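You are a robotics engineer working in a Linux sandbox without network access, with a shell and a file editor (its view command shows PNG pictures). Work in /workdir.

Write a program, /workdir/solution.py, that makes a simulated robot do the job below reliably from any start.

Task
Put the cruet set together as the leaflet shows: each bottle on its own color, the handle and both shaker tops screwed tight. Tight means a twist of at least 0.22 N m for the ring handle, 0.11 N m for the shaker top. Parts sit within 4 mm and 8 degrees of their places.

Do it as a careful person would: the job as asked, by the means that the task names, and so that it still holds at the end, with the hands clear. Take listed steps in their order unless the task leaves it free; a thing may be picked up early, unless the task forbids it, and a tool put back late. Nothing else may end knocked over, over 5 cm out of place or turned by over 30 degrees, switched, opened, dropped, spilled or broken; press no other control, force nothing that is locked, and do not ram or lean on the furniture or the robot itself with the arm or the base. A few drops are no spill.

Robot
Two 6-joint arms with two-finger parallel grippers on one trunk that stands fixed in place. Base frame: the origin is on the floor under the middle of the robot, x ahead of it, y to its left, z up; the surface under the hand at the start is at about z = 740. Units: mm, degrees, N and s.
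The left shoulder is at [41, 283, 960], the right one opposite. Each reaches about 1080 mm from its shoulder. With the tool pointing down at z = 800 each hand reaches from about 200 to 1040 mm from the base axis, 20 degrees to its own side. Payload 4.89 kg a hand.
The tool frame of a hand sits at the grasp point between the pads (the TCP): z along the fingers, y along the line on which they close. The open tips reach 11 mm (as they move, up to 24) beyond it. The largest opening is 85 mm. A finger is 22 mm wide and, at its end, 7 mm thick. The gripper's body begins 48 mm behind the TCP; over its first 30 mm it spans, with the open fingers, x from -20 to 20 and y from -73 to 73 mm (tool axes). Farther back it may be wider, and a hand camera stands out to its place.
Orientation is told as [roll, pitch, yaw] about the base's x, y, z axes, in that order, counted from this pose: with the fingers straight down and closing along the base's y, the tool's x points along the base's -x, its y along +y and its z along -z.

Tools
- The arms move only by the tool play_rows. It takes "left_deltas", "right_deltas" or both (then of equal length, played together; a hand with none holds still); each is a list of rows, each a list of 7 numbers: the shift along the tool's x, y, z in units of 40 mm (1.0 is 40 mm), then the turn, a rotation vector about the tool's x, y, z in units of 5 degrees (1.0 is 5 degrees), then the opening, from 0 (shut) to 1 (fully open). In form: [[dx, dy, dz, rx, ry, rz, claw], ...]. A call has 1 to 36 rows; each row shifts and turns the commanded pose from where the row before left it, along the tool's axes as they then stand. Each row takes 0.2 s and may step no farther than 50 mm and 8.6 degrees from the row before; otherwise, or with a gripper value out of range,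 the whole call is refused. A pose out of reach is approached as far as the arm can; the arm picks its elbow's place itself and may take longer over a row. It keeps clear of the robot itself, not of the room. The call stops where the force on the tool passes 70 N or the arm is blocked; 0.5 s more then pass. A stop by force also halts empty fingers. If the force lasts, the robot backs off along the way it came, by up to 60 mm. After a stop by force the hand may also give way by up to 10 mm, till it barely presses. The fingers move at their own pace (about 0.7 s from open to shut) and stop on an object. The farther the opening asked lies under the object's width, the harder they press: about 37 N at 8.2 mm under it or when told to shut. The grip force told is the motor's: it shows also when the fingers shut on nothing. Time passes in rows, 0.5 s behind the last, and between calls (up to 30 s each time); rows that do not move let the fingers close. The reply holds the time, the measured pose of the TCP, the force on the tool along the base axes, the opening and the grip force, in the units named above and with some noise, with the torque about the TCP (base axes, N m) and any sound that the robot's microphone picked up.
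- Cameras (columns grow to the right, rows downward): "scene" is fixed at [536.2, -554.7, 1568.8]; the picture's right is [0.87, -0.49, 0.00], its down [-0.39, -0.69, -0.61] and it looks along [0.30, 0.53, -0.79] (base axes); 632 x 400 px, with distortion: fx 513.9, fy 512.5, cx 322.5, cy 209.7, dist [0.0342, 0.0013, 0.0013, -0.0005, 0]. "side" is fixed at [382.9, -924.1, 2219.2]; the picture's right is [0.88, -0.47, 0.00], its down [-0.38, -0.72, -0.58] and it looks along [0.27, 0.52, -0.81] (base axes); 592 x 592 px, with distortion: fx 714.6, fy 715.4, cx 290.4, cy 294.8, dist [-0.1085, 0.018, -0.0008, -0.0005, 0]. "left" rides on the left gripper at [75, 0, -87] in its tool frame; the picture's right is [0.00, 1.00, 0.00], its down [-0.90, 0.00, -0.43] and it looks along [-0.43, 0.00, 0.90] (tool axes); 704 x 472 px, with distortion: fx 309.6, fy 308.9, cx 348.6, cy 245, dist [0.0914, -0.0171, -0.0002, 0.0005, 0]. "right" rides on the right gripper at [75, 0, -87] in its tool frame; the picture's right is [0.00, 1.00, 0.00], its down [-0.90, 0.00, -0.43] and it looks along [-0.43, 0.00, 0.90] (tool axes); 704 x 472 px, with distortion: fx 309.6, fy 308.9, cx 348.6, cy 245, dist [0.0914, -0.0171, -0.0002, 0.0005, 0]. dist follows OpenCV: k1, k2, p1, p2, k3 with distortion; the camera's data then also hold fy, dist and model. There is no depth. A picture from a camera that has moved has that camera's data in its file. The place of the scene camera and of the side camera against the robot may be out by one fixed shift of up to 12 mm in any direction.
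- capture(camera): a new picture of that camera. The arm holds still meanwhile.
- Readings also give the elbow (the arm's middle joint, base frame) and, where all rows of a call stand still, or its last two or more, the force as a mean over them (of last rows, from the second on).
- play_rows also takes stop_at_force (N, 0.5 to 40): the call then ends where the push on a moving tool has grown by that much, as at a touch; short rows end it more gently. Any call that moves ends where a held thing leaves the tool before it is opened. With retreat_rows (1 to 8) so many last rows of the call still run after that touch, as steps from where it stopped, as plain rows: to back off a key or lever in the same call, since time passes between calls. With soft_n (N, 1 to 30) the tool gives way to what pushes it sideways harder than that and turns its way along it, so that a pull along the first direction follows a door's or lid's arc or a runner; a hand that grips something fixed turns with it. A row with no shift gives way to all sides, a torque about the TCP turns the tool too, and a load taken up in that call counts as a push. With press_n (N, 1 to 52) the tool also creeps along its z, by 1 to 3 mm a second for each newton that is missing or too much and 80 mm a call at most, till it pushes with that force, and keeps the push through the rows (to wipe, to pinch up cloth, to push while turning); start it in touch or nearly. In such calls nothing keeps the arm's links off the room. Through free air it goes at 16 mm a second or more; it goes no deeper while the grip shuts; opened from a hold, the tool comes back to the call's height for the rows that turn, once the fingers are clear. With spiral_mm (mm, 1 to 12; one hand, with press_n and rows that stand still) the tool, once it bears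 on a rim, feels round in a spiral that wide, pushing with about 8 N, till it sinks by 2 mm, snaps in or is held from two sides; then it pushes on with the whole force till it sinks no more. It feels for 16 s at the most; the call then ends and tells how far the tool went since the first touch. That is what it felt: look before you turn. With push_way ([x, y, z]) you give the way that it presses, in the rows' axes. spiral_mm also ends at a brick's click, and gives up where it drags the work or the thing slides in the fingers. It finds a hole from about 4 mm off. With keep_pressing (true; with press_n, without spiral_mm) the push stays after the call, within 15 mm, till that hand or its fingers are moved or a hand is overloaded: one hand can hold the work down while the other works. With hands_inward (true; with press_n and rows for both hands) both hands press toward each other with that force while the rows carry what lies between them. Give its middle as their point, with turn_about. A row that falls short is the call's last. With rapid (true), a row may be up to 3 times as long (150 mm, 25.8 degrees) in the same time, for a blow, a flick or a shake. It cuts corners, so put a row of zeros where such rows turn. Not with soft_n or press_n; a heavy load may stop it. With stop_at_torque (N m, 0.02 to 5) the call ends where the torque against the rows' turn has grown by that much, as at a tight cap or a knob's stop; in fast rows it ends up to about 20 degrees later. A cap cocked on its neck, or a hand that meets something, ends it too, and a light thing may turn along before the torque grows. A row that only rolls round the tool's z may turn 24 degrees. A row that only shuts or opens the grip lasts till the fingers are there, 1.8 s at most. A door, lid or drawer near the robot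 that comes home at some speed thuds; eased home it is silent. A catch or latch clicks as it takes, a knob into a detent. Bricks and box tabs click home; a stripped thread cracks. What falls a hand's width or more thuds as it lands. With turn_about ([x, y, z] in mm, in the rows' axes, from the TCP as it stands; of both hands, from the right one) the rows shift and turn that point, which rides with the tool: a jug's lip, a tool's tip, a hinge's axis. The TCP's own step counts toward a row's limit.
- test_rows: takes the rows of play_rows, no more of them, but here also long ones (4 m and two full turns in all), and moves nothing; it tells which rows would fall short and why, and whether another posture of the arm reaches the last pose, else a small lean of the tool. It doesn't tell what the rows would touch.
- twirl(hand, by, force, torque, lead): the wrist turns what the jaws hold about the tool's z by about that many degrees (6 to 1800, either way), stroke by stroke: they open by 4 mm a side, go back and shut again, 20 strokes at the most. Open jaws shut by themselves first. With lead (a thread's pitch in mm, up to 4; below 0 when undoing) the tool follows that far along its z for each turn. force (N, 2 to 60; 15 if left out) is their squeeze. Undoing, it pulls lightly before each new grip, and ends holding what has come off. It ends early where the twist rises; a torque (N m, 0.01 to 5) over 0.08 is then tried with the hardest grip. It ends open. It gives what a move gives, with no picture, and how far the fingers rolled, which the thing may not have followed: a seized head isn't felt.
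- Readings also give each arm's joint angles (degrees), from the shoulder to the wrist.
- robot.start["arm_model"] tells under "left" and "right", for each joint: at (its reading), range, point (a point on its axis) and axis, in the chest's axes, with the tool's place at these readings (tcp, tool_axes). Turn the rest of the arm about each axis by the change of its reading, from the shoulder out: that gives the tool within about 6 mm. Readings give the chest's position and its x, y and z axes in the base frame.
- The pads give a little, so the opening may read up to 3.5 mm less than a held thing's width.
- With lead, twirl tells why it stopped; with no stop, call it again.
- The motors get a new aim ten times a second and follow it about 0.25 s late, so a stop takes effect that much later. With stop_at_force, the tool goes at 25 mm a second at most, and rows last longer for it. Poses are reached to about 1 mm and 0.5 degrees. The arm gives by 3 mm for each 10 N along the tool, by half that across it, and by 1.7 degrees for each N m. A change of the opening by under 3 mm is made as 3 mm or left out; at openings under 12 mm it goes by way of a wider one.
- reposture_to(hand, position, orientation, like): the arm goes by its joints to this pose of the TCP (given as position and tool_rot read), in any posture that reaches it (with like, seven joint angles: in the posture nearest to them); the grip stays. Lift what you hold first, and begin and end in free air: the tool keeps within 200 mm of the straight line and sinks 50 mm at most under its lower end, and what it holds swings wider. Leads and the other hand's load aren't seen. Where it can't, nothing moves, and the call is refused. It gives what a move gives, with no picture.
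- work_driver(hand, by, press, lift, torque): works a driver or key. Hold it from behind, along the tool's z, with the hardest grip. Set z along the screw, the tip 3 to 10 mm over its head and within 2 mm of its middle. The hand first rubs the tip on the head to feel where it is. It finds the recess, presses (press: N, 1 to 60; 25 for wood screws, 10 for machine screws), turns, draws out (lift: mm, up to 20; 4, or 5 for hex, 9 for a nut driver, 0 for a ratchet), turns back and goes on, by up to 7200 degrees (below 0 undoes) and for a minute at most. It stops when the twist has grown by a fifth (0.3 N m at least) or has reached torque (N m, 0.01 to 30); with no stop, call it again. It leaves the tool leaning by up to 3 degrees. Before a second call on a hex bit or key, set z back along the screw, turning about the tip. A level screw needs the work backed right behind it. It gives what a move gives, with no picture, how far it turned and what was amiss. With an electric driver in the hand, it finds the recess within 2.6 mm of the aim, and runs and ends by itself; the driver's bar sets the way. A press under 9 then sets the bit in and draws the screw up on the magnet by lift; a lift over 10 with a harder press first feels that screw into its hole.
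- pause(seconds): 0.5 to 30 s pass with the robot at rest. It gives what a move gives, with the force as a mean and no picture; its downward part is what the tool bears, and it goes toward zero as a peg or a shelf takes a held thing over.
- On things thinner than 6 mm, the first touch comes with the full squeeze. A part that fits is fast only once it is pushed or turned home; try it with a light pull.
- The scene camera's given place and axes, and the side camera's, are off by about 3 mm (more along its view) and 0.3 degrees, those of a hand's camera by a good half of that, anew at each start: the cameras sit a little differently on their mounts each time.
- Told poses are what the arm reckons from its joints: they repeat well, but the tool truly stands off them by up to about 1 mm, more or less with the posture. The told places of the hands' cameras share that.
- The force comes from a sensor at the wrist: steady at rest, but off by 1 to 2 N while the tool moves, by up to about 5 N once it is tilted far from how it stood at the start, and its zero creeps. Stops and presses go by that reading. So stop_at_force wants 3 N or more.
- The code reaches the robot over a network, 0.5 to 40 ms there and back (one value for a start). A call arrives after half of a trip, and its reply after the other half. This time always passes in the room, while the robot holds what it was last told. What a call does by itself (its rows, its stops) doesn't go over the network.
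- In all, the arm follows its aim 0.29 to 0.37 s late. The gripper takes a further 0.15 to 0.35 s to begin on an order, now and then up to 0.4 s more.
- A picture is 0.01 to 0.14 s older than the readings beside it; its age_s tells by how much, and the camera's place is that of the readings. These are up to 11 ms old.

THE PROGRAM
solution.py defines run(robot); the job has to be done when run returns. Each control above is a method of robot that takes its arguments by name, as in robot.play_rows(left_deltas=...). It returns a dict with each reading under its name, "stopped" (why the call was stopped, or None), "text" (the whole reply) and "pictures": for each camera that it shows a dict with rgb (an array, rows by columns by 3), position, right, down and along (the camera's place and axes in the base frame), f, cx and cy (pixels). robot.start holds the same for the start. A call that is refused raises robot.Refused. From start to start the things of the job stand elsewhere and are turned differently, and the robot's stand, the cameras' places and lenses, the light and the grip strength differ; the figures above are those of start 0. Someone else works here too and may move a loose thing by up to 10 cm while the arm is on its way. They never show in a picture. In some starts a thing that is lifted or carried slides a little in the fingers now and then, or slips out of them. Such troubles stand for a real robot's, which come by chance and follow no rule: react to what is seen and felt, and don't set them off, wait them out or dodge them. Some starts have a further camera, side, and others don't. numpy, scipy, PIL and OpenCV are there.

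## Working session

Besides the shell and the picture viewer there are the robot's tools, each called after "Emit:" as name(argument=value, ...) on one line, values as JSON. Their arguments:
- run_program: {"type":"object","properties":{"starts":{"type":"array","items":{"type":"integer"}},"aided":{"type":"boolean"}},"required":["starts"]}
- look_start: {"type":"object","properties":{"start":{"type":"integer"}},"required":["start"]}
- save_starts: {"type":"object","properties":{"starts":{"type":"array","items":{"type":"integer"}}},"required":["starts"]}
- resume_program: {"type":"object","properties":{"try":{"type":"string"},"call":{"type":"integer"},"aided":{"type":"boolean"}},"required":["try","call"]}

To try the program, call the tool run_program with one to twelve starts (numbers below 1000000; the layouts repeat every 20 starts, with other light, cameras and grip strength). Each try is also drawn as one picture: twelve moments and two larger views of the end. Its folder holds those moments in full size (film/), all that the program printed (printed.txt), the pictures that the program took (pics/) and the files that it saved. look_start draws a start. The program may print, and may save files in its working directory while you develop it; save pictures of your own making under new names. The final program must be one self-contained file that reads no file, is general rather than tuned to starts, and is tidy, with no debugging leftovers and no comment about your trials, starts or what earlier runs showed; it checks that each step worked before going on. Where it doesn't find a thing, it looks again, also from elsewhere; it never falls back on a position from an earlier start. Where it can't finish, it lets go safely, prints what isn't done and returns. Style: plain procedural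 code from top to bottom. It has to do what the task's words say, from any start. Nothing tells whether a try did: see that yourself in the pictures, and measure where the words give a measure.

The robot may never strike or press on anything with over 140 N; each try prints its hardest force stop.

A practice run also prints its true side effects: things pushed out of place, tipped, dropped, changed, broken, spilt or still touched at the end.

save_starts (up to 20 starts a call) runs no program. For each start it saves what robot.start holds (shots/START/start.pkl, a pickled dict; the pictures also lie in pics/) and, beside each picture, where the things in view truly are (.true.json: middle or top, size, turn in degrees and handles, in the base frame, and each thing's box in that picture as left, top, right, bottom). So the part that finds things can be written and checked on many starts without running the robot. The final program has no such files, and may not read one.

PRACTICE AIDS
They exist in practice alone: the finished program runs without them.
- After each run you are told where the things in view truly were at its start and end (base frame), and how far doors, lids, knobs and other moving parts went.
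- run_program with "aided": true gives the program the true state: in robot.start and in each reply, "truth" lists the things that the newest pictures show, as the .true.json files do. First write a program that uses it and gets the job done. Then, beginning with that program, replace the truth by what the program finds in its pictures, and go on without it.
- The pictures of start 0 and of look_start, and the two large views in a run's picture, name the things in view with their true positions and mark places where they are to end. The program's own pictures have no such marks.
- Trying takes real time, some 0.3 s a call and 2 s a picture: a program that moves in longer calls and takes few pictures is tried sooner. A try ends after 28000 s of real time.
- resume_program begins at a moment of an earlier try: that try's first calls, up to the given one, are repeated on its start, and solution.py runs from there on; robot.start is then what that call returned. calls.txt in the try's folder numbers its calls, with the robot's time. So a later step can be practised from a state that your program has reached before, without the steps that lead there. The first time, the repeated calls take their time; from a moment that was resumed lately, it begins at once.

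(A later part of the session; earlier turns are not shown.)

View /workdir/dev/m1.png

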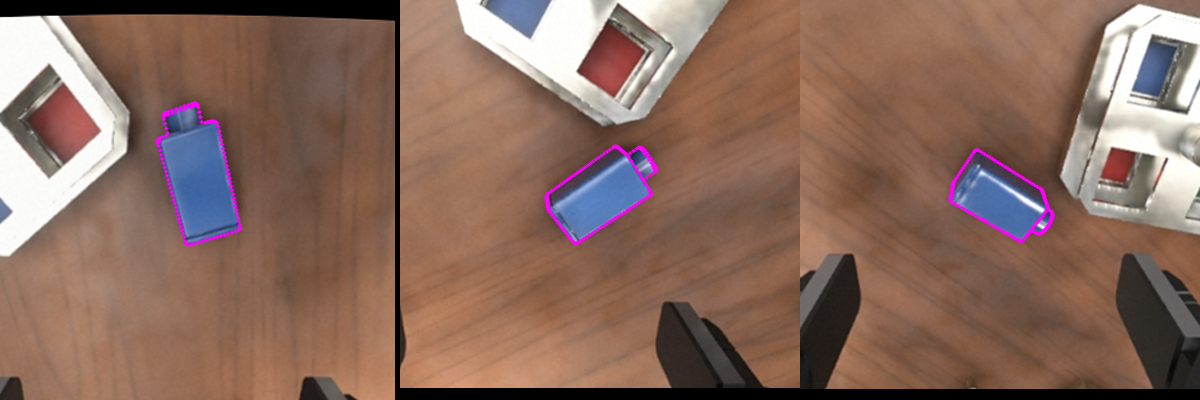

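```bash
cd /workdir; wc -l src/*.py; cat dev/build.sh; cat src/a_shapes.py
```

```text
  198 src/a_shapes.py
  212 src/b_motion.py
  150 src/c1_fit.py
  178 src/c2_find.py
  124 src/c3_look.py
  196 src/d_handling.py
  219 src/e_steps.py
   86 src/x_aided.py
   64 src/x_dev.py
 1427 total
#!/bin/sh
cd /workdir/src
cat a_shapes.py b_motion.py c1_fit.py c2_find.py c3_look.py d_handling.py e_steps.py "$@" > ../solution.py
python3 -c "exec(open('/workdir/solution.py').read())" && wc -l ../solution.py
"""Assemble the cruet set: base, frame, ring handle, bottles, shaker tops, stoppers.

Lengths are mm, angles degrees, forces N, twists N m. A pose is a 4 x 4 matrix.
A part's own frame has its origin in the middle of its foot and z along its axis.
"""
import math

import cv2
import numpy as np
from scipy import ndimage
from scipy.spatial import cKDTree
from scipy.spatial.transform import Rotation

TABLE = 740.0
HANDS = {"left": 1, "right": -1}
BOTTLES = ("pepper", "salt", "vinegar", "oil")
PARTS = ("base", "frame", "handle") + BOTTLES + ("top1", "top2", "stopper1", "stopper2")
POCKETS = {"pepper": (34, -34), "salt": (-34, -34), "vinegar": (34, 34), "oil": (-34, 34)}
COLOURS = {"pepper": "blue", "salt": "white", "vinegar": "red", "oil": "green"}
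HEIGHTS = {"pepper": 78, "salt": 78, "vinegar": 100, "oil": 100}
SQUARE_ON = (0, 90, 180, 270)
POCKET_FLOOR, FRAME_SEAT, POST_TOP, HANDLE_SEAT, PIN_TOP, CORK = 12, 50, 67, 71, 84, 14

link = {}      # the robot and its latest reading
aim = {}       # hand -> commanded pose of its tool
claw = {}      # hand -> commanded opening
place = {}     # thing -> its pose as last seen
fitted = []    # parts that sit in the stand
missed = {}    # part -> where it was when it went missing
table = {"clutter": np.zeros((1, 3))}     # what is known of the table: its colour, its extent, other things on it


# ---------------------------------------------------------------- poses

def shift(x, y, z):
    pose = np.eye(4)
    pose[:3, 3] = x, y, z
    return pose


def turn(x, y, z):
    pose = np.eye(4)
    pose[:3, :3] = Rotation.from_rotvec([x, y, z], degrees=True).as_matrix()
    return pose


def inverse(pose):
    return np.linalg.inv(pose)


def apply(pose, points):
    return points @ pose[:3, :3].T + pose[:3, 3]


def unit(v):
    return v / np.maximum(np.linalg.norm(v, axis=-1, keepdims=True), 1e-9)


def turn_of(pose):
    return Rotation.from_matrix(pose[:3, :3]).as_rotvec(degrees=True)


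def gap(a, b):
    return np.linalg.norm(a[:3, 3] - b[:3, 3])


def angle(a, b):
    return np.linalg.norm(turn_of(inverse(a) @ b))


def lean(pose):
    return math.degrees(math.acos(np.clip(pose[2, 2], -1, 1)))


def kind_of(name):
    return name.rstrip("12")


# ---------------------------------------------------------------- shapes of the parts
# A shape is a list of skins. A skin is a series of closed outlines, from the
# underside round the outside to the top, with a colour for each band between them.

def circle(radius, z, apart=0.0):
    """A circle, or with its quarters set apart, a square with round corners."""
    a = (np.arange(24) + 0.5) * np.pi / 12
    ways = np.c_[np.cos(a), np.sin(a)]
    return np.c_[1.005 * radius * ways + apart * np.sign(ways), np.full(24, z)]


def oblong(half, z, cut=0.01, at=(0, 0)):
    x, y = np.broadcast_to(half, 2)
    side = np.array([(x, cut - y), (x, y - cut), (x - cut, y), (cut - x, y)])
    return np.c_[np.r_[side, -side] + at, np.full(8, z)]


def skin(outlines, colours):
    return np.array(outlines), [colours] * (len(outlines) - 1) if isinstance(colours, str) else colours


def turned(profile, colours):
    return skin([circle(r + 0.01, z) for r, z in profile], colours)


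def base_shape():
    skins = [skin([oblong(68, 0, 15), oblong(70, 0, 16), oblong(70, 17, 16), oblong(54, 17, 1)], "steel"),
             turned([(15, 17), (13, 17), (7.5, 26), (7.5, 44), (12, 46), (12, 50), (0, 50)], "steel"),
             skin([oblong(5, 50), oblong(5, POST_TOP), oblong(0.1, POST_TOP)], "steel"),
             turned([(2.7, POST_TOP), (2.7, PIN_TOP), (0, PIN_TOP)], "steel")]
    for name, at in POCKETS.items():
        skins.append(skin([oblong(half, z, at=at) for half, z in ((34, 17), (19.4, 17), (19.4, 12), (17, 12), (0.1, 12))],
                          ["steel"] * 3 + [COLOURS[name]]))
    return skins


def frame_shape():
    skins = [skin([oblong(62, 0, 11), oblong(63.9, 0, 12), oblong(63.9, 4, 12), oblong(54, 4, 1)], "steel"),
             turned([(12.2, 4), (12.2, 21), (8, 21)], "steel"),
             skin([oblong(8, 21), oblong(5.6, 21), oblong(5.6, 0)], ["steel", "dark"])]
    for at in POCKETS.values():
        skins.append(skin([oblong(28.5, 4, at=28.5 * np.sign(at)), oblong(19.6, 4, at=at),
                           oblong(19.6, 0, at=at), oblong(21, 0, at=at)], "steel"))
    return skins


def handle_shape():
    ring = [apply(shift(0, 0, 62.2) @ turn(90, 0, 0), circle(16.5 + 3.8 * math.cos(a), 3.8 * math.sin(a)))
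            for a in np.arange(-6, 8) * np.pi / 6]
    return [turned([(0, 0), (3.2, 0), (12, 0), (12, 16.3), (5.2, 22.3), (5.2, 45)], ["dark"] + ["steel"] * 4),
            skin(ring, "steel")]


def bottle_shape(name):
    top, colour = HEIGHTS[name], COLOURS[name]
    shoulder = 65.7 if top < 90 else 81.3
    neck = [(10.7, shoulder), (10.7, 76.6), (9.7, top), (8, top)] if top < 90 else [(10.5, shoulder), (10.5, top), (5.8, top)]
    body = [circle(2.2 * math.cos(a) + 0.01, (2.2 if k < 4 else shoulder - 2.2) + 2.2 * math.sin(a), 15.6)
            for k, a in enumerate(np.radians([-90, -60, -30, 0, 0, 30, 60, 90]))]
    return [skin([circle(0, 0)] + body + [circle(0, shoulder)], colour),
            turned(neck + [(0, top)], [colour] * (len(neck) - 1) + ["dark"])]


SHAPES = {
    "base": base_shape(),
    "frame": frame_shape(),
    "handle": handle_shape(),
    **{name: bottle_shape(name) for name in BOTTLES},
    "top": [turned([(0, 16), (11.2, 16), (11.2, 0), (14.4, 0), (14.4, 16.3), (9.1, 22), (0, 22)], "steel")],
    "stopper": [turned([(0, 0), (5.2, 0), (5.2, CORK), (10.3, CORK), (10.3, 17.5), (5, 21.5), (10.35, 25.2),
                        (10.35, 36.2), (6, 39.6), (3, 40.9), (0, 41.2)], ["wood"] * 2 + ["steel"] * 8)],
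    "holder": [skin([oblong((45, 22), 0), oblong((45, 22), 22), oblong(0.1, 22)], "wood")],
}


def make_model(skins):
    """Triangles, surface points with their normals and colours, and edges of a shape."""
    triangles, surface, edges = [], [], []
    for outlines, colours in skins:
        after = np.roll(outlines, -1, axis=1)
        normals = unit(np.cross(after[1:] - outlines[:-1], outlines[1:] - after[:-1]))
        for j, colour in enumerate(colours):
            for i in range(outlines.shape[1]):
                a, b, c, d = outlines[j, i], after[j, i], after[j + 1, i], outlines[j + 1, i]
                wide = max(np.linalg.norm(b - a), np.linalg.norm(c - d))
                edges.append((a, d, normals[j, i], normals[j, i - 1], False))
                if wide < 0.1:
                    continue
                triangles += [(a, b, c), (a, c, d)]
                if j:
                    edges.append((a, b, normals[j, i], normals[j - 1, i], colour != colours[j - 1]))
                for v in spread(np.linalg.norm(d - a), 4):
                    p, q = a + v * (d - a), b + v * (c - b)
                    surface += [(p + u * (q - p), normals[j, i], colour) for u in spread(np.linalg.norm(q - p), 4)]
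    marks = [(a + u * (b - a), unit(b - a), m, n, painted or m @ n < 0.83, length / len(spread(length, 2.5)))
             for a, b, m, n, painted in edges for length in [np.linalg.norm(b - a)] if length > 0.5
             for u in spread(length, 2.5) if painted or m @ n < 0.9999]
    model = dict(zip(("points", "normals", "colours"), map(np.array, zip(*surface))))
    model.update(zip(("edge", "along", "left", "right", "sharp", "length"), map(np.array, zip(*marks))))
    model["triangles"] = np.array(triangles)
    cloud = np.r_[model["points"], model["edge"][model["sharp"]]]
    model["cloud"] = cloud[np.unique(np.round(cloud / 3.5), axis=0, return_index=True)[1]]
    return model


def spread(length, spacing):
    count = max(1, round(length / spacing))
    return (np.arange(count) + 0.5) / count


MODELS = {kind: make_model(skins) for kind, skins in SHAPES.items()}


def cloud_of(name, pose):
    return apply(pose, MODELS[kind_of(name)]["cloud"])


def obstacles(*but):
    return np.vstack([table["clutter"]] + [cloud_of(name, pose) for name, pose in place.items() if name not in but])
```

```bash
cd /workdir; cat src/b_motion.py
```

```text
# ---------------------------------------------------------------- the arms

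UPPER_ARM, FOREARM, WRIST_ASIDE, WRIST_LINK, WRIST_TO_TCP = 425, 392, 134, 100, 242
DOWN = np.diag([-1.0, 1.0, -1.0, 1.0])


def shoulder_of(hand):
    return np.array([60.0, 420.0 * HANDS[hand], 960.0])


def wrist_of(hand, position, axis):
    """The wrist's middle, the normal of the arm's plane and the way of the wrist's link."""
    wrist = position - WRIST_TO_TCP * axis
    x, y, _ = wrist - shoulder_of(hand)
    heading = math.atan2(y, x) + math.asin(HANDS[hand] * WRIST_ASIDE / max(math.hypot(x, y), WRIST_ASIDE))
    normal = np.array([-math.sin(heading), math.cos(heading), 0])
    return wrist, normal, unit(np.cross(axis, normal))


def spin_of(hand, tool):
    """How far the last joint is turned in this pose."""
    _, _, way = wrist_of(hand, tool[:3, 3], tool[:3, 2])
    return math.degrees(math.atan2(way @ -tool[:3, 1], way @ -tool[:3, 0]))


def tool_pose(hand, position, axis, spin):
    _, _, way = wrist_of(hand, position, axis)
    pose = shift(*position)
    pose[:3, :3] = np.c_[-way, np.cross(way, axis), axis]
    return pose @ turn(0, 0, -spin)


def arm_points(hand, tool):
    """Wrist, wrist link's end, forearm's end and elbow; None where the pose is out of reach."""
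    wrist, normal, way = wrist_of(hand, tool[:3, 3], tool[:3, 2])
    knee = wrist - WRIST_LINK * way
    end = knee + HANDS[hand] * WRIST_ASIDE * normal
    span = end - shoulder_of(hand)
    length = np.linalg.norm(span)
    if not 260 < length < UPPER_ARM + FOREARM - 14 or abs(spin_of(hand, tool)) > 169:
        return None
    ahead = (length ** 2 + UPPER_ARM ** 2 - FOREARM ** 2) / (2 * length)
    up = math.sqrt(UPPER_ARM ** 2 - ahead ** 2)
    return wrist, knee, end, shoulder_of(hand) + (ahead * span + up * np.cross(span, normal)) / length


def reachable(hand, *tools):
    return all(arm_points(hand, tool) is not None for tool in tools)


def tip_reach(width):
    """How far the finger tips stand beyond the TCP at this opening."""
    return math.sqrt(57.15 ** 2 - (width / 2 - 5.1) ** 2) - 32.85


def gripper_boxes(width):
    """Lower and upper corners of the boxes that make up the gripper's half on the +y side."""
    y, z = width / 2, tip_reach(width)
    return np.array([[(-11, y, z - 38), (11, y + 7, z)],
                     [(-11, y, z - 46), (11, y + 13, z - 6)],
                     [(-14, y + 3, z - 60), (14, y + 22, z - 30)],
                     [(-14, y + 3, z - 64), (14, y + 31, z - 39)],
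                     [(-20, 0, -100), (20, max(61, y + 31), -40)],
                     [(-40, 0, -200), (40, 43, -78)],
                     [(30, 0, -124), (88, 25, -80)],
                     [(88, 0, -124), (101, 25, -98)],
                     [(-57, 0, -126), (-30, 19, -83)]])


def table_room(tool, width):
    low, high = gripper_boxes(width).transpose(1, 0, 2)
    up = tool[2, :3] * [1, -np.sign(tool[2, 1]), 1]
    heights = tool[2, 3] - TABLE + np.minimum(low * up, high * up).sum(axis=1)
    return min(heights[:2].min(), heights[2:].min() - 8)


def room(hand, tool, width, points):
    """The least distance of gripper and forearm from the points."""
    local = apply(inverse(tool), points)
    local[:, 1] = np.abs(local[:, 1])
    local = local[(np.abs(local[:, 0]) < 140) & (local[:, 1] < 115) & (local[:, 2] < 65)]
    least = 40.0
    for low, high in gripper_boxes(width):
        beyond = np.maximum(np.maximum(low - local, local - high), 0)
        least = min(least, np.sqrt((beyond ** 2).sum(axis=1).min(initial=1e4)))
    joints = [tool[:3, 3] - 150 * tool[:3, 2], *(arm_points(hand, tool) or ())]
    for a, b in zip(joints, joints[1:]):
        if min(a[2], b[2]) < points[:, 2].max() + 110:
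            share = np.clip((points - a) @ (b - a) / ((b - a) @ (b - a)), 0, 1)
            least = min(least, np.linalg.norm(points - a - share[:, None] * (b - a), axis=1).min() - 68,
                        min(a[2], b[2]) - TABLE - 68)
    return least


# ---------------------------------------------------------------- moving

def reading(hand, what):
    return link["reading"][f"{hand}_{what}"]


def measured(hand):
    pose = shift(*reading(hand, "position"))
    pose[:3, :3] = Rotation.from_euler("xyz", reading(hand, "tool_rot"), degrees=True).as_matrix()
    return pose @ DOWN


def play(hand, poses, **options):
    """Lead the tool through these poses, a row each. Returns why it was stopped, or None."""
    for first in range(0, len(poses), 36):
        rows = []
        for pose in poses[first:first + 36]:
            step = inverse(aim[hand]) @ pose
            rows.append([float(v) for v in (*step[:3, 3] / 40, *turn_of(step) / 5, claw[hand] / 85)])
            aim[hand] = pose
        link["reading"] = link["robot"].play_rows(**{f"{hand}_deltas": rows}, **options)
        stopped = link["reading"]["stopped"]
        if stopped or "press_n" in options:
            aim[hand] = measured(hand)
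        if stopped:
            return stopped
    return None


def blend(hand, a, b, share):
    """A pose between a and b; the last joint turns evenly, so it never winds past its end."""
    position, axis = ((1 - share) * a[:3, k] + share * b[:3, k] for k in (3, 2))
    if angle(a, b) < 20:
        pose = a @ turn(*share * turn_of(inverse(a) @ b))
        pose[:3, 3] = position
        return pose
    return tool_pose(hand, position, unit(axis), (1 - share) * spin_of(hand, a) + share * spin_of(hand, b))


def leg(hand, a, b, stride):
    count = max(1, math.ceil(gap(a, b) / stride), math.ceil(angle(a, b) / 8))
    while True:
        poses = [a] + [blend(hand, a, b, (i + 1) / count) for i in range(count)]
        if max(map(angle, poses, poses[1:])) < 8.2:
            return poses[1:]
        count += 1 + count // 4


def move(hand, *goals, stride=40, **options):
    stops = [aim[hand], *goals]
    return play(hand, [pose for a, b in zip(stops, goals) for pose in leg(hand, a, b, stride)], **options)


def rise(hand, height, stride=20, **options):
    return move(hand, shift(0, 0, height) @ aim[hand], stride=stride, **options)


def settle(hand, goal):
    """Go to a pose in free air and take out what the readings show to be left over."""
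    stopped = move(hand, goal, stride=15)
    for _ in range(3):
        if stopped or (gap(measured(hand), goal) < 0.3 and angle(measured(hand), goal) < 0.3):
            break
        aim[hand] = measured(hand)
        stopped = move(hand, goal)
    return stopped


def jaws(hand, width):
    claw[hand] = float(np.clip(width, 0, 85))
    play(hand, [aim[hand]])
    return reading(hand, "gripper_width")


def raised(hand, tool, level):
    """The pose brought up to this level, and in toward the shoulder as far as the reach asks."""
    high = shift(0, 0, max(0, level - tool[2, 3])) @ tool
    position, spin = high[:3, 3].copy(), np.clip(spin_of(hand, tool), -165, 165)
    for _ in range(30):
        if reachable(hand, high):
            break
        position += 8 * unit((shoulder_of(hand) - position) * [1, 1, 0])
        high = tool_pose(hand, position, tool[:3, 2], spin)
    return high


def travel(hand, goal, load=None):
    """Go up, across and down to a pose, high enough to clear all things. load: (part, its pose in the hand)."""
    points = obstacles(*(load or ())[:1])
    tree, width = cKDTree(points), reading(hand, "gripper_width")

    def clear(tool):
        if load:
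            cloud = cloud_of(load[0], tool @ load[1])[::3]
            if cloud[:, 2].min() < TABLE + 18 or tree.query(cloud, distance_upper_bound=20)[0].min() < 20:
                return False
        return room(hand, tool, max(width, claw[hand]), points) > 18

    start = aim[hand]
    lowest = max(min(start[2, 3], goal[2, 3]), 0 if load else TABLE + 150)
    for level in np.arange(lowest, TABLE + 340, 15).tolist() or [lowest]:
        over = raised(hand, start, level), raised(hand, goal, level)
        if all(map(clear, [over[0]] + leg(hand, *over, 20))):
            break
    return move(hand, *over, goal, stride=25 if load else 45)


def park(hand):
    spot = shift(420, 520 * HANDS[hand], 1020) @ DOWN
    if gap(aim[hand], spot) > 20:
        travel(hand, spot)


def use(hand):
    """Make room for this hand by parking the other one."""
    park("left" if hand == "right" else "right")
```

```bash
cd /workdir; cat src/c1_fit.py src/c2_find.py
```

```text
# ---------------------------------------------------------------- fitting shapes to pictures

mount = {hand: np.eye(4) for hand in HANDS}     # correction to the told place of each hand's camera
BOX_FACES = [(0, 1, 3), (0, 3, 2), (4, 6, 7), (4, 7, 5), (0, 4, 5), (0, 5, 1),
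             (2, 3, 7), (2, 7, 6), (0, 2, 6), (0, 6, 4), (1, 5, 7), (1, 7, 3)]


def make_view(hand, picture):
    """A picture freed of distortion, with its camera and the fingers that stand in it."""
    lens = np.array([[picture["f"], 0, picture["cx"] - 0.5], [0, picture["fy"], picture["cy"] - 0.5], [0, 0, 1]])
    rgb = np.asarray(picture["rgb"], np.float32)
    maps = cv2.initUndistortRectifyMap(lens, np.array(picture["dist"]), None, lens, rgb.shape[1::-1], cv2.CV_32FC1)
    camera = shift(*picture["position"])
    camera[:3, :3] = Rotation.from_matrix(np.c_[picture["right"], picture["down"], picture["along"]]).as_matrix()
    tool, boxes = measured(hand), gripper_boxes(reading(hand, "gripper_width"))[:5] + [[-1, 0, -1], [1, 1, 1]]
    corners = [np.array([(x, side * y, z) for x in box[:, 0] for y in box[:, 1] for z in np.maximum(box[:, 2], -62)])
               for box in boxes for side in (1, -1)]
    return {"hand": hand, "rgb": cv2.remap(rgb, *maps, cv2.INTER_CUBIC), "lens": lens, "told": camera, "tool": tool,
            "inside": cv2.erode(cv2.remap(np.ones(rgb.shape[:2], np.uint8), *maps, cv2.INTER_NEAREST),
                                np.ones((5, 5), np.uint8), borderValue=0),
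            "fingers": apply(tool, np.vstack([box[np.array(BOX_FACES)] for box in corners]))}


def snap(hand):
    play(hand, [aim[hand]])
    return make_view(hand, link["robot"].capture(camera=hand)["pictures"][hand])


def camera_of(view):
    return view["told"] @ mount[view["hand"]]


def project(view, camera, points):
    rays = apply(inverse(camera), points) @ view["lens"].T
    return rays[..., :2] / np.maximum(rays[..., 2:], 5)


def sample(image, pixels):
    flat = np.clip(pixels, -50, 2000).astype(np.float32).reshape(len(pixels), -1, 2)
    values = cv2.remap(image, flat, None, cv2.INTER_LINEAR)
    return values.reshape(pixels.shape[:-1] + image.shape[2:])


def in_sight(view, name, pose, points):
    """Which of these points of a part are neither hidden by anything nor out of the picture."""
    camera = camera_of(view)
    eye, rays = camera[:3, 3], unit(points - camera[:3, 3])
    solids = [view["fingers"]]
    for other, at in {**place, name: pose}.items():
        if name == "base" and other in fitted:
            at = pose @ inverse(place["base"]) @ at
        middle = at[:3, 3] - eye
        if np.linalg.norm(np.cross(rays[::8], middle), axis=1).min() < 110:
            solids.append(apply(at, MODELS[kind_of(other)]["triangles"]))
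    corners = np.vstack(solids) - eye
    a, b, c = corners.transpose(1, 0, 2)
    size = np.einsum("ij,ij->i", a, np.cross(b, c))
    duals = (np.array([np.cross(b, c), np.cross(c, a), np.cross(a, b)]) / (size[:, None] + 1e-9))[:, abs(size) > 1]
    shares = duals.astype(np.float32) @ (points - eye - 1.5 * rays).T.astype(np.float32)
    hidden = ((shares.min(axis=0) > 0) & (shares.sum(axis=0) > 1)).any(axis=0)
    return ~hidden & (sample(view["inside"], project(view, camera, points)) > 0)


def outline_of(view, name, pose):
    """The edge points of a part that this view should show, with their normals in the picture and weights."""
    model, camera = MODELS[kind_of(name)], camera_of(view)
    toward = unit(apply(inverse(pose), camera[:3, 3]) - model["edge"])
    left, right = ((toward * model[side]).sum(axis=1) for side in ("left", "right"))
    shown = np.flatnonzero((left * right < 0) | (model["sharp"] & (np.maximum(left, right) > 0.05)))
    shown = shown[in_sight(view, name, pose, apply(pose, model["edge"][shown]))]
    points = model["edge"][shown]
    along = (project(view, camera, apply(pose, points + 0.5 * model["along"][shown]))
             - project(view, camera, apply(pose, points - 0.5 * model["along"][shown])))
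    weights = np.minimum(np.linalg.norm(along, axis=1) * model["length"][shown] / 4, 1)
    return points, unit(along) @ np.array([[0, 1], [-1, 0]]), weights


def edge_peaks(view, pixels, normals, steps):
    """Along each normal: how strong an edge lies at each step, and just where."""
    if "slopes" not in view:
        smooth = cv2.GaussianBlur(view["rgb"], (0, 0), 0.6)
        view["slopes"] = [cv2.Scharr(smooth, -1, dx, 1 - dx) / 32 for dx in (1, 0)]
    spots = pixels[:, None] + steps[:, None] * normals[:, None]
    gx, gy = (sample(slope, spots) for slope in view["slopes"])
    nx, ny = normals[:, 0, None, None], normals[:, 1, None, None]
    across, aslant = np.linalg.norm(gx * nx + gy * ny, axis=2), np.linalg.norm(gx * ny - gy * nx, axis=2)
    before, after = np.roll(across, 1, axis=1), np.roll(across, -1, axis=1)
    peak = (across > before) & (across >= after)
    peak[:, [0, -1]] = False
    strength = peak * across ** 2 / (across ** 2 + 4 * aslant ** 2 + 9 ** 2)
    return strength, steps + 0.5 * (before - after) / np.minimum(before + after - 2 * across, -1e-6)


def fit_edges(views, name, poses_at, spreads, widths=(2.0, 1.0, 0.7)):
    """Find the numbers (of these spreads round zero) for which poses_at(numbers, view), the poses of
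    part and camera, lays the part's edges on those in the pictures. Returns them and the share that match."""
    spreads = np.array(spreads, float)
    numbers = np.zeros(len(spreads))
    for round_, width in enumerate(widths):
        slopes, weights, strengths, offsets = [], [], [], []
        steps = np.arange(-24, 25.0) if round_ == 0 else np.arange(-6, 7.0)
        for view in views:
            points, normals, weight = outline_of(view, name, poses_at(numbers, view)[0])
            if len(points):
                pixels = [project(view, camera, apply(pose, points)) for pose, camera in
                          (poses_at(numbers + 0.01 * d, view) for d in np.r_[[0 * spreads], np.diag(spreads)])]
                slopes.append((100 * (np.array(pixels[1:]) - pixels[0]) * normals).sum(axis=2).T)
                strength, offset = edge_peaks(view, pixels[0], normals, steps)
                weights.append(weight), strengths.append(strength), offsets.append(offset)
        if sum(map(len, weights)) < 8:
            return numbers, 0.0
        slope, weight, strength, offset = map(np.concatenate, (slopes, weights, strengths, offsets))
        starts = np.zeros((1, len(spreads)))
        if round_ == 0:
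            table = np.max([np.roll(strength, k, axis=1) * math.exp(-0.5 * (k / width) ** 2)
                            for k in range(-4, 5)], axis=0) * weight[:, None]
            tries = np.r_[starts, np.random.default_rng(0).normal(size=(3000, len(spreads)))]
            cells = np.clip(np.rint(tries @ slope.T) + 24, 0, 48).astype(int)
            starts = tries[np.argsort(-table[np.arange(len(table)), cells].sum(axis=1))[:8]]
        results = []
        for change in starts:
            for blur in (width, width, 0.8 * width, 0.7 * width, 0.7 * width):
                miss = offset - (slope @ change)[:, None]
                match = strength * np.exp(-0.5 * (miss / blur) ** 2)
                best = np.arange(len(match)), match.argmax(axis=1)
                trust = weight * match[best]
                whole = numbers / spreads + change
                change = change + np.linalg.solve(slope.T @ (slope * trust[:, None]) + 2 * np.eye(len(spreads)),
                                                  slope.T @ (trust * miss[best]) - 2 * whole)
            results.append((trust.sum() - 0.5 * whole @ whole, trust.sum() / weight.sum(), change))
        _, share, change = max(results, key=lambda result: result[0])
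        numbers = numbers + change * spreads
    return numbers, share


def refine(views, name, pose, spreads, axes=None):
    """Fit a part's pose. spreads: how unsure it is in shift and turn, along and about these axes."""
    axes = shift(*apply(pose, MODELS[kind_of(name)]["cloud"].mean(axis=0))) if axes is None else axes
    free = np.flatnonzero(spreads)

    def moved(numbers):
        change = np.zeros(6)
        change[free] = numbers
        return axes @ shift(*change[:3]) @ turn(*change[3:]) @ inverse(axes) @ pose

    numbers, share = fit_edges(views, name, lambda numbers, view: (moved(numbers), camera_of(view)),
                               np.array(spreads)[free])
    return moved(numbers), share



# ---------------------------------------------------------------- finding things

# Logarithms of red over green, of green over blue and of brightness, less those of the table.
TINTS = {"table": (0, 0, 0), "steel": (-0.31, -0.2, 0.4), "blue": (-0.5, -0.52, -0.1),
         "green": (-0.62, 0.14, -0.2), "red": (0.42, -0.12, -0.1), "wood": (-0.14, 0.1, 0.55)}
CELL = 3.0
WHOLE_TABLE = (400, -720), (1200, 720)


def tints_of(view):
    logs = np.log(np.maximum(cv2.GaussianBlur(view["rgb"], (0, 0), 0.7), 0) + 10)
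    return np.dstack([logs[..., 0] - logs[..., 1], logs[..., 1] - logs[..., 2], logs.mean(axis=2)])


def likeness(view, colour):
    """How much each pixel looks like this colour, from 0 to 1."""
    if "likeness" not in view:
        tints = tints_of(view) - table[view["hand"]]
        distances = np.array([(((tints - tint) * [1, 1, 0.2]) ** 2).sum(axis=2) for tint in TINTS.values()])
        odds = np.exp((distances.min(axis=0) - distances) / 0.025)
        view["likeness"] = dict(zip(TINTS, (odds / odds.sum(axis=0)).astype(np.float32)))
    return view["likeness"].get(colour, view["likeness"]["steel"])


def open_pixels(view, things):
    """The pixels that show neither the fingers nor one of these things."""
    camera, covered = camera_of(view), np.zeros_like(view["inside"])
    solids = np.vstack([view["fingers"]] + [apply(place[name], MODELS[kind_of(name)]["triangles"]) for name in things])
    ahead = apply(inverse(camera), solids)[..., 2].min(axis=1) > 5
    for corners in project(view, camera, solids[ahead]):
        cv2.fillConvexPoly(covered, np.rint(corners).astype(np.int32), 1)
    return np.float32(view["inside"] > cv2.dilate(covered, np.ones((5, 5), np.uint8)))


def level_map(views, masks, area, colour, height):
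    """For each cell of the area at this height: the share of the views that show this colour there."""
    (x, y), size = area[0], np.int32(np.subtract(area[1], area[0]) / CELL)
    cells = np.array([[CELL, 0, x], [0, CELL, y], [0, 0, height], [0, 0, 1]])
    sums = 0
    for view, mask in zip(views, masks):
        to_pixels = view["lens"] @ (inverse(camera_of(view)) @ cells)[:3]
        ahead = to_pixels[2, 0] * np.arange(size[0]) + to_pixels[2, 1] * np.arange(size[1])[:, None] + to_pixels[2, 2]
        warped = cv2.warpPerspective(np.dstack([likeness(view, colour) * mask, mask]), to_pixels, size,
                                     flags=cv2.INTER_LINEAR | cv2.WARP_INVERSE_MAP)
        sums = sums + warped * np.float32((ahead > 5) * (300 / np.maximum(ahead, 150)))[..., None]
    return sums[..., 0] / (sums[..., 1] + 0.15)


def rest_poses(name):
    """The ways in which a thing can rest on the table, standing first."""
    others = {"handle": [shift(0, 0, 13.9) @ turn(97, 0, 0)],
              "top": [shift(0, 0, 14.5) @ turn(90, 0, 0), shift(0, 0, 22) @ turn(180, 0, 0)],
              "stopper": [shift(0, 0, 10.4) @ turn(90, 0, 0)],
              **dict.fromkeys(BOTTLES, [shift(0, 0, 18) @ turn(90, 0, 0)])}
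    return [np.eye(4)] + others.get(kind_of(name), [])


def stencil(name, rest):
    """Points on a thing's upper side, which count for it, and points just round it, which count against it."""
    model = MODELS[kind_of(name)]
    points, up = apply(rest, model["points"]), (model["normals"] @ rest[2, :3]) > 0.4
    tree = cKDTree(points[:, :2])
    up &= [z > points[near, 2].max() - 5 for z, near in zip(points[:, 2], tree.query_ball_point(points[:, :2], 2.5))]
    up &= model["colours"] != "dark"
    grid = np.mgrid[-110:110:2.0, -110:110:2.0].reshape(2, -1).T
    distance, nearest = cKDTree(points[up, :2]).query(grid)
    outside = tree.query(grid)[0]
    inner, outer = distance < 2.5, (outside > 4.5) & (outside < 9)
    used, levels = inner | outer, np.array([0.3, 1] if name in BOTTLES else [1])
    weights = (inner / inner.sum() - outer / outer.sum())[used] / len(levels)
    heights = 8 * np.round(np.outer(points[up][nearest[used], 2], levels).ravel() / 8)
    spots, colours, weights = (np.repeat(values, len(levels), axis=0) for values in
                               (grid[used], model["colours"][up][nearest[used]], weights))
    return spots, heights, colours, weights


def candidates(views, masks, area, name, rest):
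    """The poses in the area where the colours fit a thing best, each with a score up to 1."""
    spots, heights, colours, weights = stencil(name, rest)
    layers = [(chosen, level_map(views, masks, area, colour, TABLE + height))
              for height, colour in sorted(set(zip(heights, colours)))
              for chosen in [(heights == height) & (colours == colour)] if abs(weights[chosen]).sum() > 0.03]
    ground = level_map(views, masks, area, "table", TABLE)
    reach = math.ceil(np.linalg.norm(spots, axis=1).max() / CELL)
    best, best_yaw = np.zeros((2, *ground.shape))

    def summed(layer, chosen, yaw):
        cells = np.rint(spots[chosen] @ turn(0, 0, yaw)[:2, :2].T / CELL).astype(int) + reach
        kernel = np.zeros((2 * reach + 1,) * 2, np.float32)
        np.add.at(kernel, (cells[:, 1], cells[:, 0]), weights[chosen])
        return cv2.filter2D(layer, -1, kernel)

    for yaw in np.arange(0, 360, np.clip(120 / reach, 4, 20)):
        on_table = np.clip(-4 * summed(ground, weights < 0, yaw) - 0.6, 0, 1)
        score = on_table * sum(summed(layer, chosen, yaw) for chosen, layer in layers)
        best_yaw[score > best] = yaw
        best = np.maximum(best, score)
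    rows, columns = np.nonzero((best == ndimage.maximum_filter(best, 9)) & (best > 0.12))
    return [(best[j, i], shift(*(area[0] + CELL * np.array([i, j])), TABLE) @ turn(0, 0, best_yaw[j, i]) @ rest)
            for j, i in sorted(zip(rows, columns), key=lambda cell: -best[cell])[:4]]


def best_views(views, masks, name, pose, count=3):
    """The views that show most of a thing, and largest."""
    cloud = cloud_of(name, pose)
    worth = [sample(mask, project(view, camera_of(view), cloud)).mean() ** 2 / gap(camera_of(view), pose)
             for view, mask in zip(views, masks)]
    return [views[k] for k in np.argsort(worth)[::-1][:count] if worth[k] > 0.3 * max(worth)]


def confirm(views, name, pose):
    """Fit a roughly known pose to each view in turn. Returns their mean, and the share of matching edges."""
    if name in BOTTLES and lean(pose) < 30:
        fits = [refine(views[:1], name, pose @ turn(0, 0, yaw), [6, 6, 0, 0, 0, 8]) for yaw in (0, 30, 60)]
        pose = max(fits, key=lambda fit: fit[1])[0]
    fits = [refine([view], name, pose, [3, 3, 0, 0, 0, 5]) for view in views]
    poses, shares = map(np.array, zip(*fits))
    pose = poses[shares.argmax()].copy()
    pose[:3, 3] = np.average(poses[:, :3, 3], axis=0, weights=shares ** 2 + 1e-6)
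    return pose, shares.mean()


def locate(views, area, name):
    """The pose of a thing in the area, apart from those already placed; None if nothing fits well enough."""
    masks = [open_pixels(view, [other for other in place if name != "base" or other not in stand()]) for view in views]
    best, found = 0.12, None
    for rest in rest_poses(name):
        for score, pose in candidates(views, masks, area, name, rest):
            score *= 0.85 if lean(rest) > 120 else 1
            if 0.65 * score > best:
                pose, share = confirm(best_views(views, masks, name, pose), name, pose)
                link.setdefault("log", []).append((name, round(lean(rest)), score, share, pose))
                if score * share > best:
                    best, found = score * share, pose
    return found


def stand():
    return ["base"] + fitted


def note(name, pose):
    """Keep a thing's pose. What is fitted goes along with the base."""
    if name == "base":
        place.update({part: pose @ inverse(place["base"]) @ place[part] for part in fitted})
    place[name] = pose
    missed.pop(name, None)


def cell_of(spots):
    return np.int32((spots - WHOLE_TABLE[0]) / CELL).T


def learn_table_colour(views):
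    ground = np.c_[np.mgrid[500:1000:20, -550:550:20].reshape(2, -1).T, np.full(25 * 55, TABLE)]
    tints = [sample(tints_of(view), pixels)[sample(open_pixels(view, []), pixels) > 0.9]
             for view in views for pixels in [project(view, camera_of(view), ground)]]
    table[views[0]["hand"]] = np.median(np.vstack(tints), axis=0)


def chart_table(views):
    """Map how far the table reaches, and heap obstacle points over the white leaflet at its back."""
    masks = [open_pixels(view, place) for view in views]
    bare, white = (level_map(views, masks, WHOLE_TABLE, colour, TABLE) for colour in ("table", "steel"))
    patches = ndimage.label(ndimage.binary_opening(bare > 0.2, iterations=3))[0]
    extent = ndimage.binary_fill_holes(patches == np.bincount(patches[patches > 0]).argmax())
    table["margin"] = CELL * ndimage.distance_transform_edt(np.pad(extent, 1))[1:-1, 1:-1]
    paper = ndimage.binary_opening((white > 0.7) & np.maximum.accumulate(extent, axis=1), iterations=3)
    for pose in place.values():
        column, row = cell_of(pose[:2, 3])
        paper[max(0, row - 15):row + 15, :column + 6] = False
    paper = np.maximum.accumulate(paper & ~extent, axis=1)
    heights = np.minimum(3 * CELL * ndimage.distance_transform_edt(paper), 220)[::3, ::3]
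    rows, columns = np.nonzero(heights)
    heap = np.c_[WHOLE_TABLE[0] + 3 * CELL * np.c_[columns, rows], TABLE + heights[rows, columns]]
    table["clutter"] = np.r_[np.zeros((1, 3)), heap]
```

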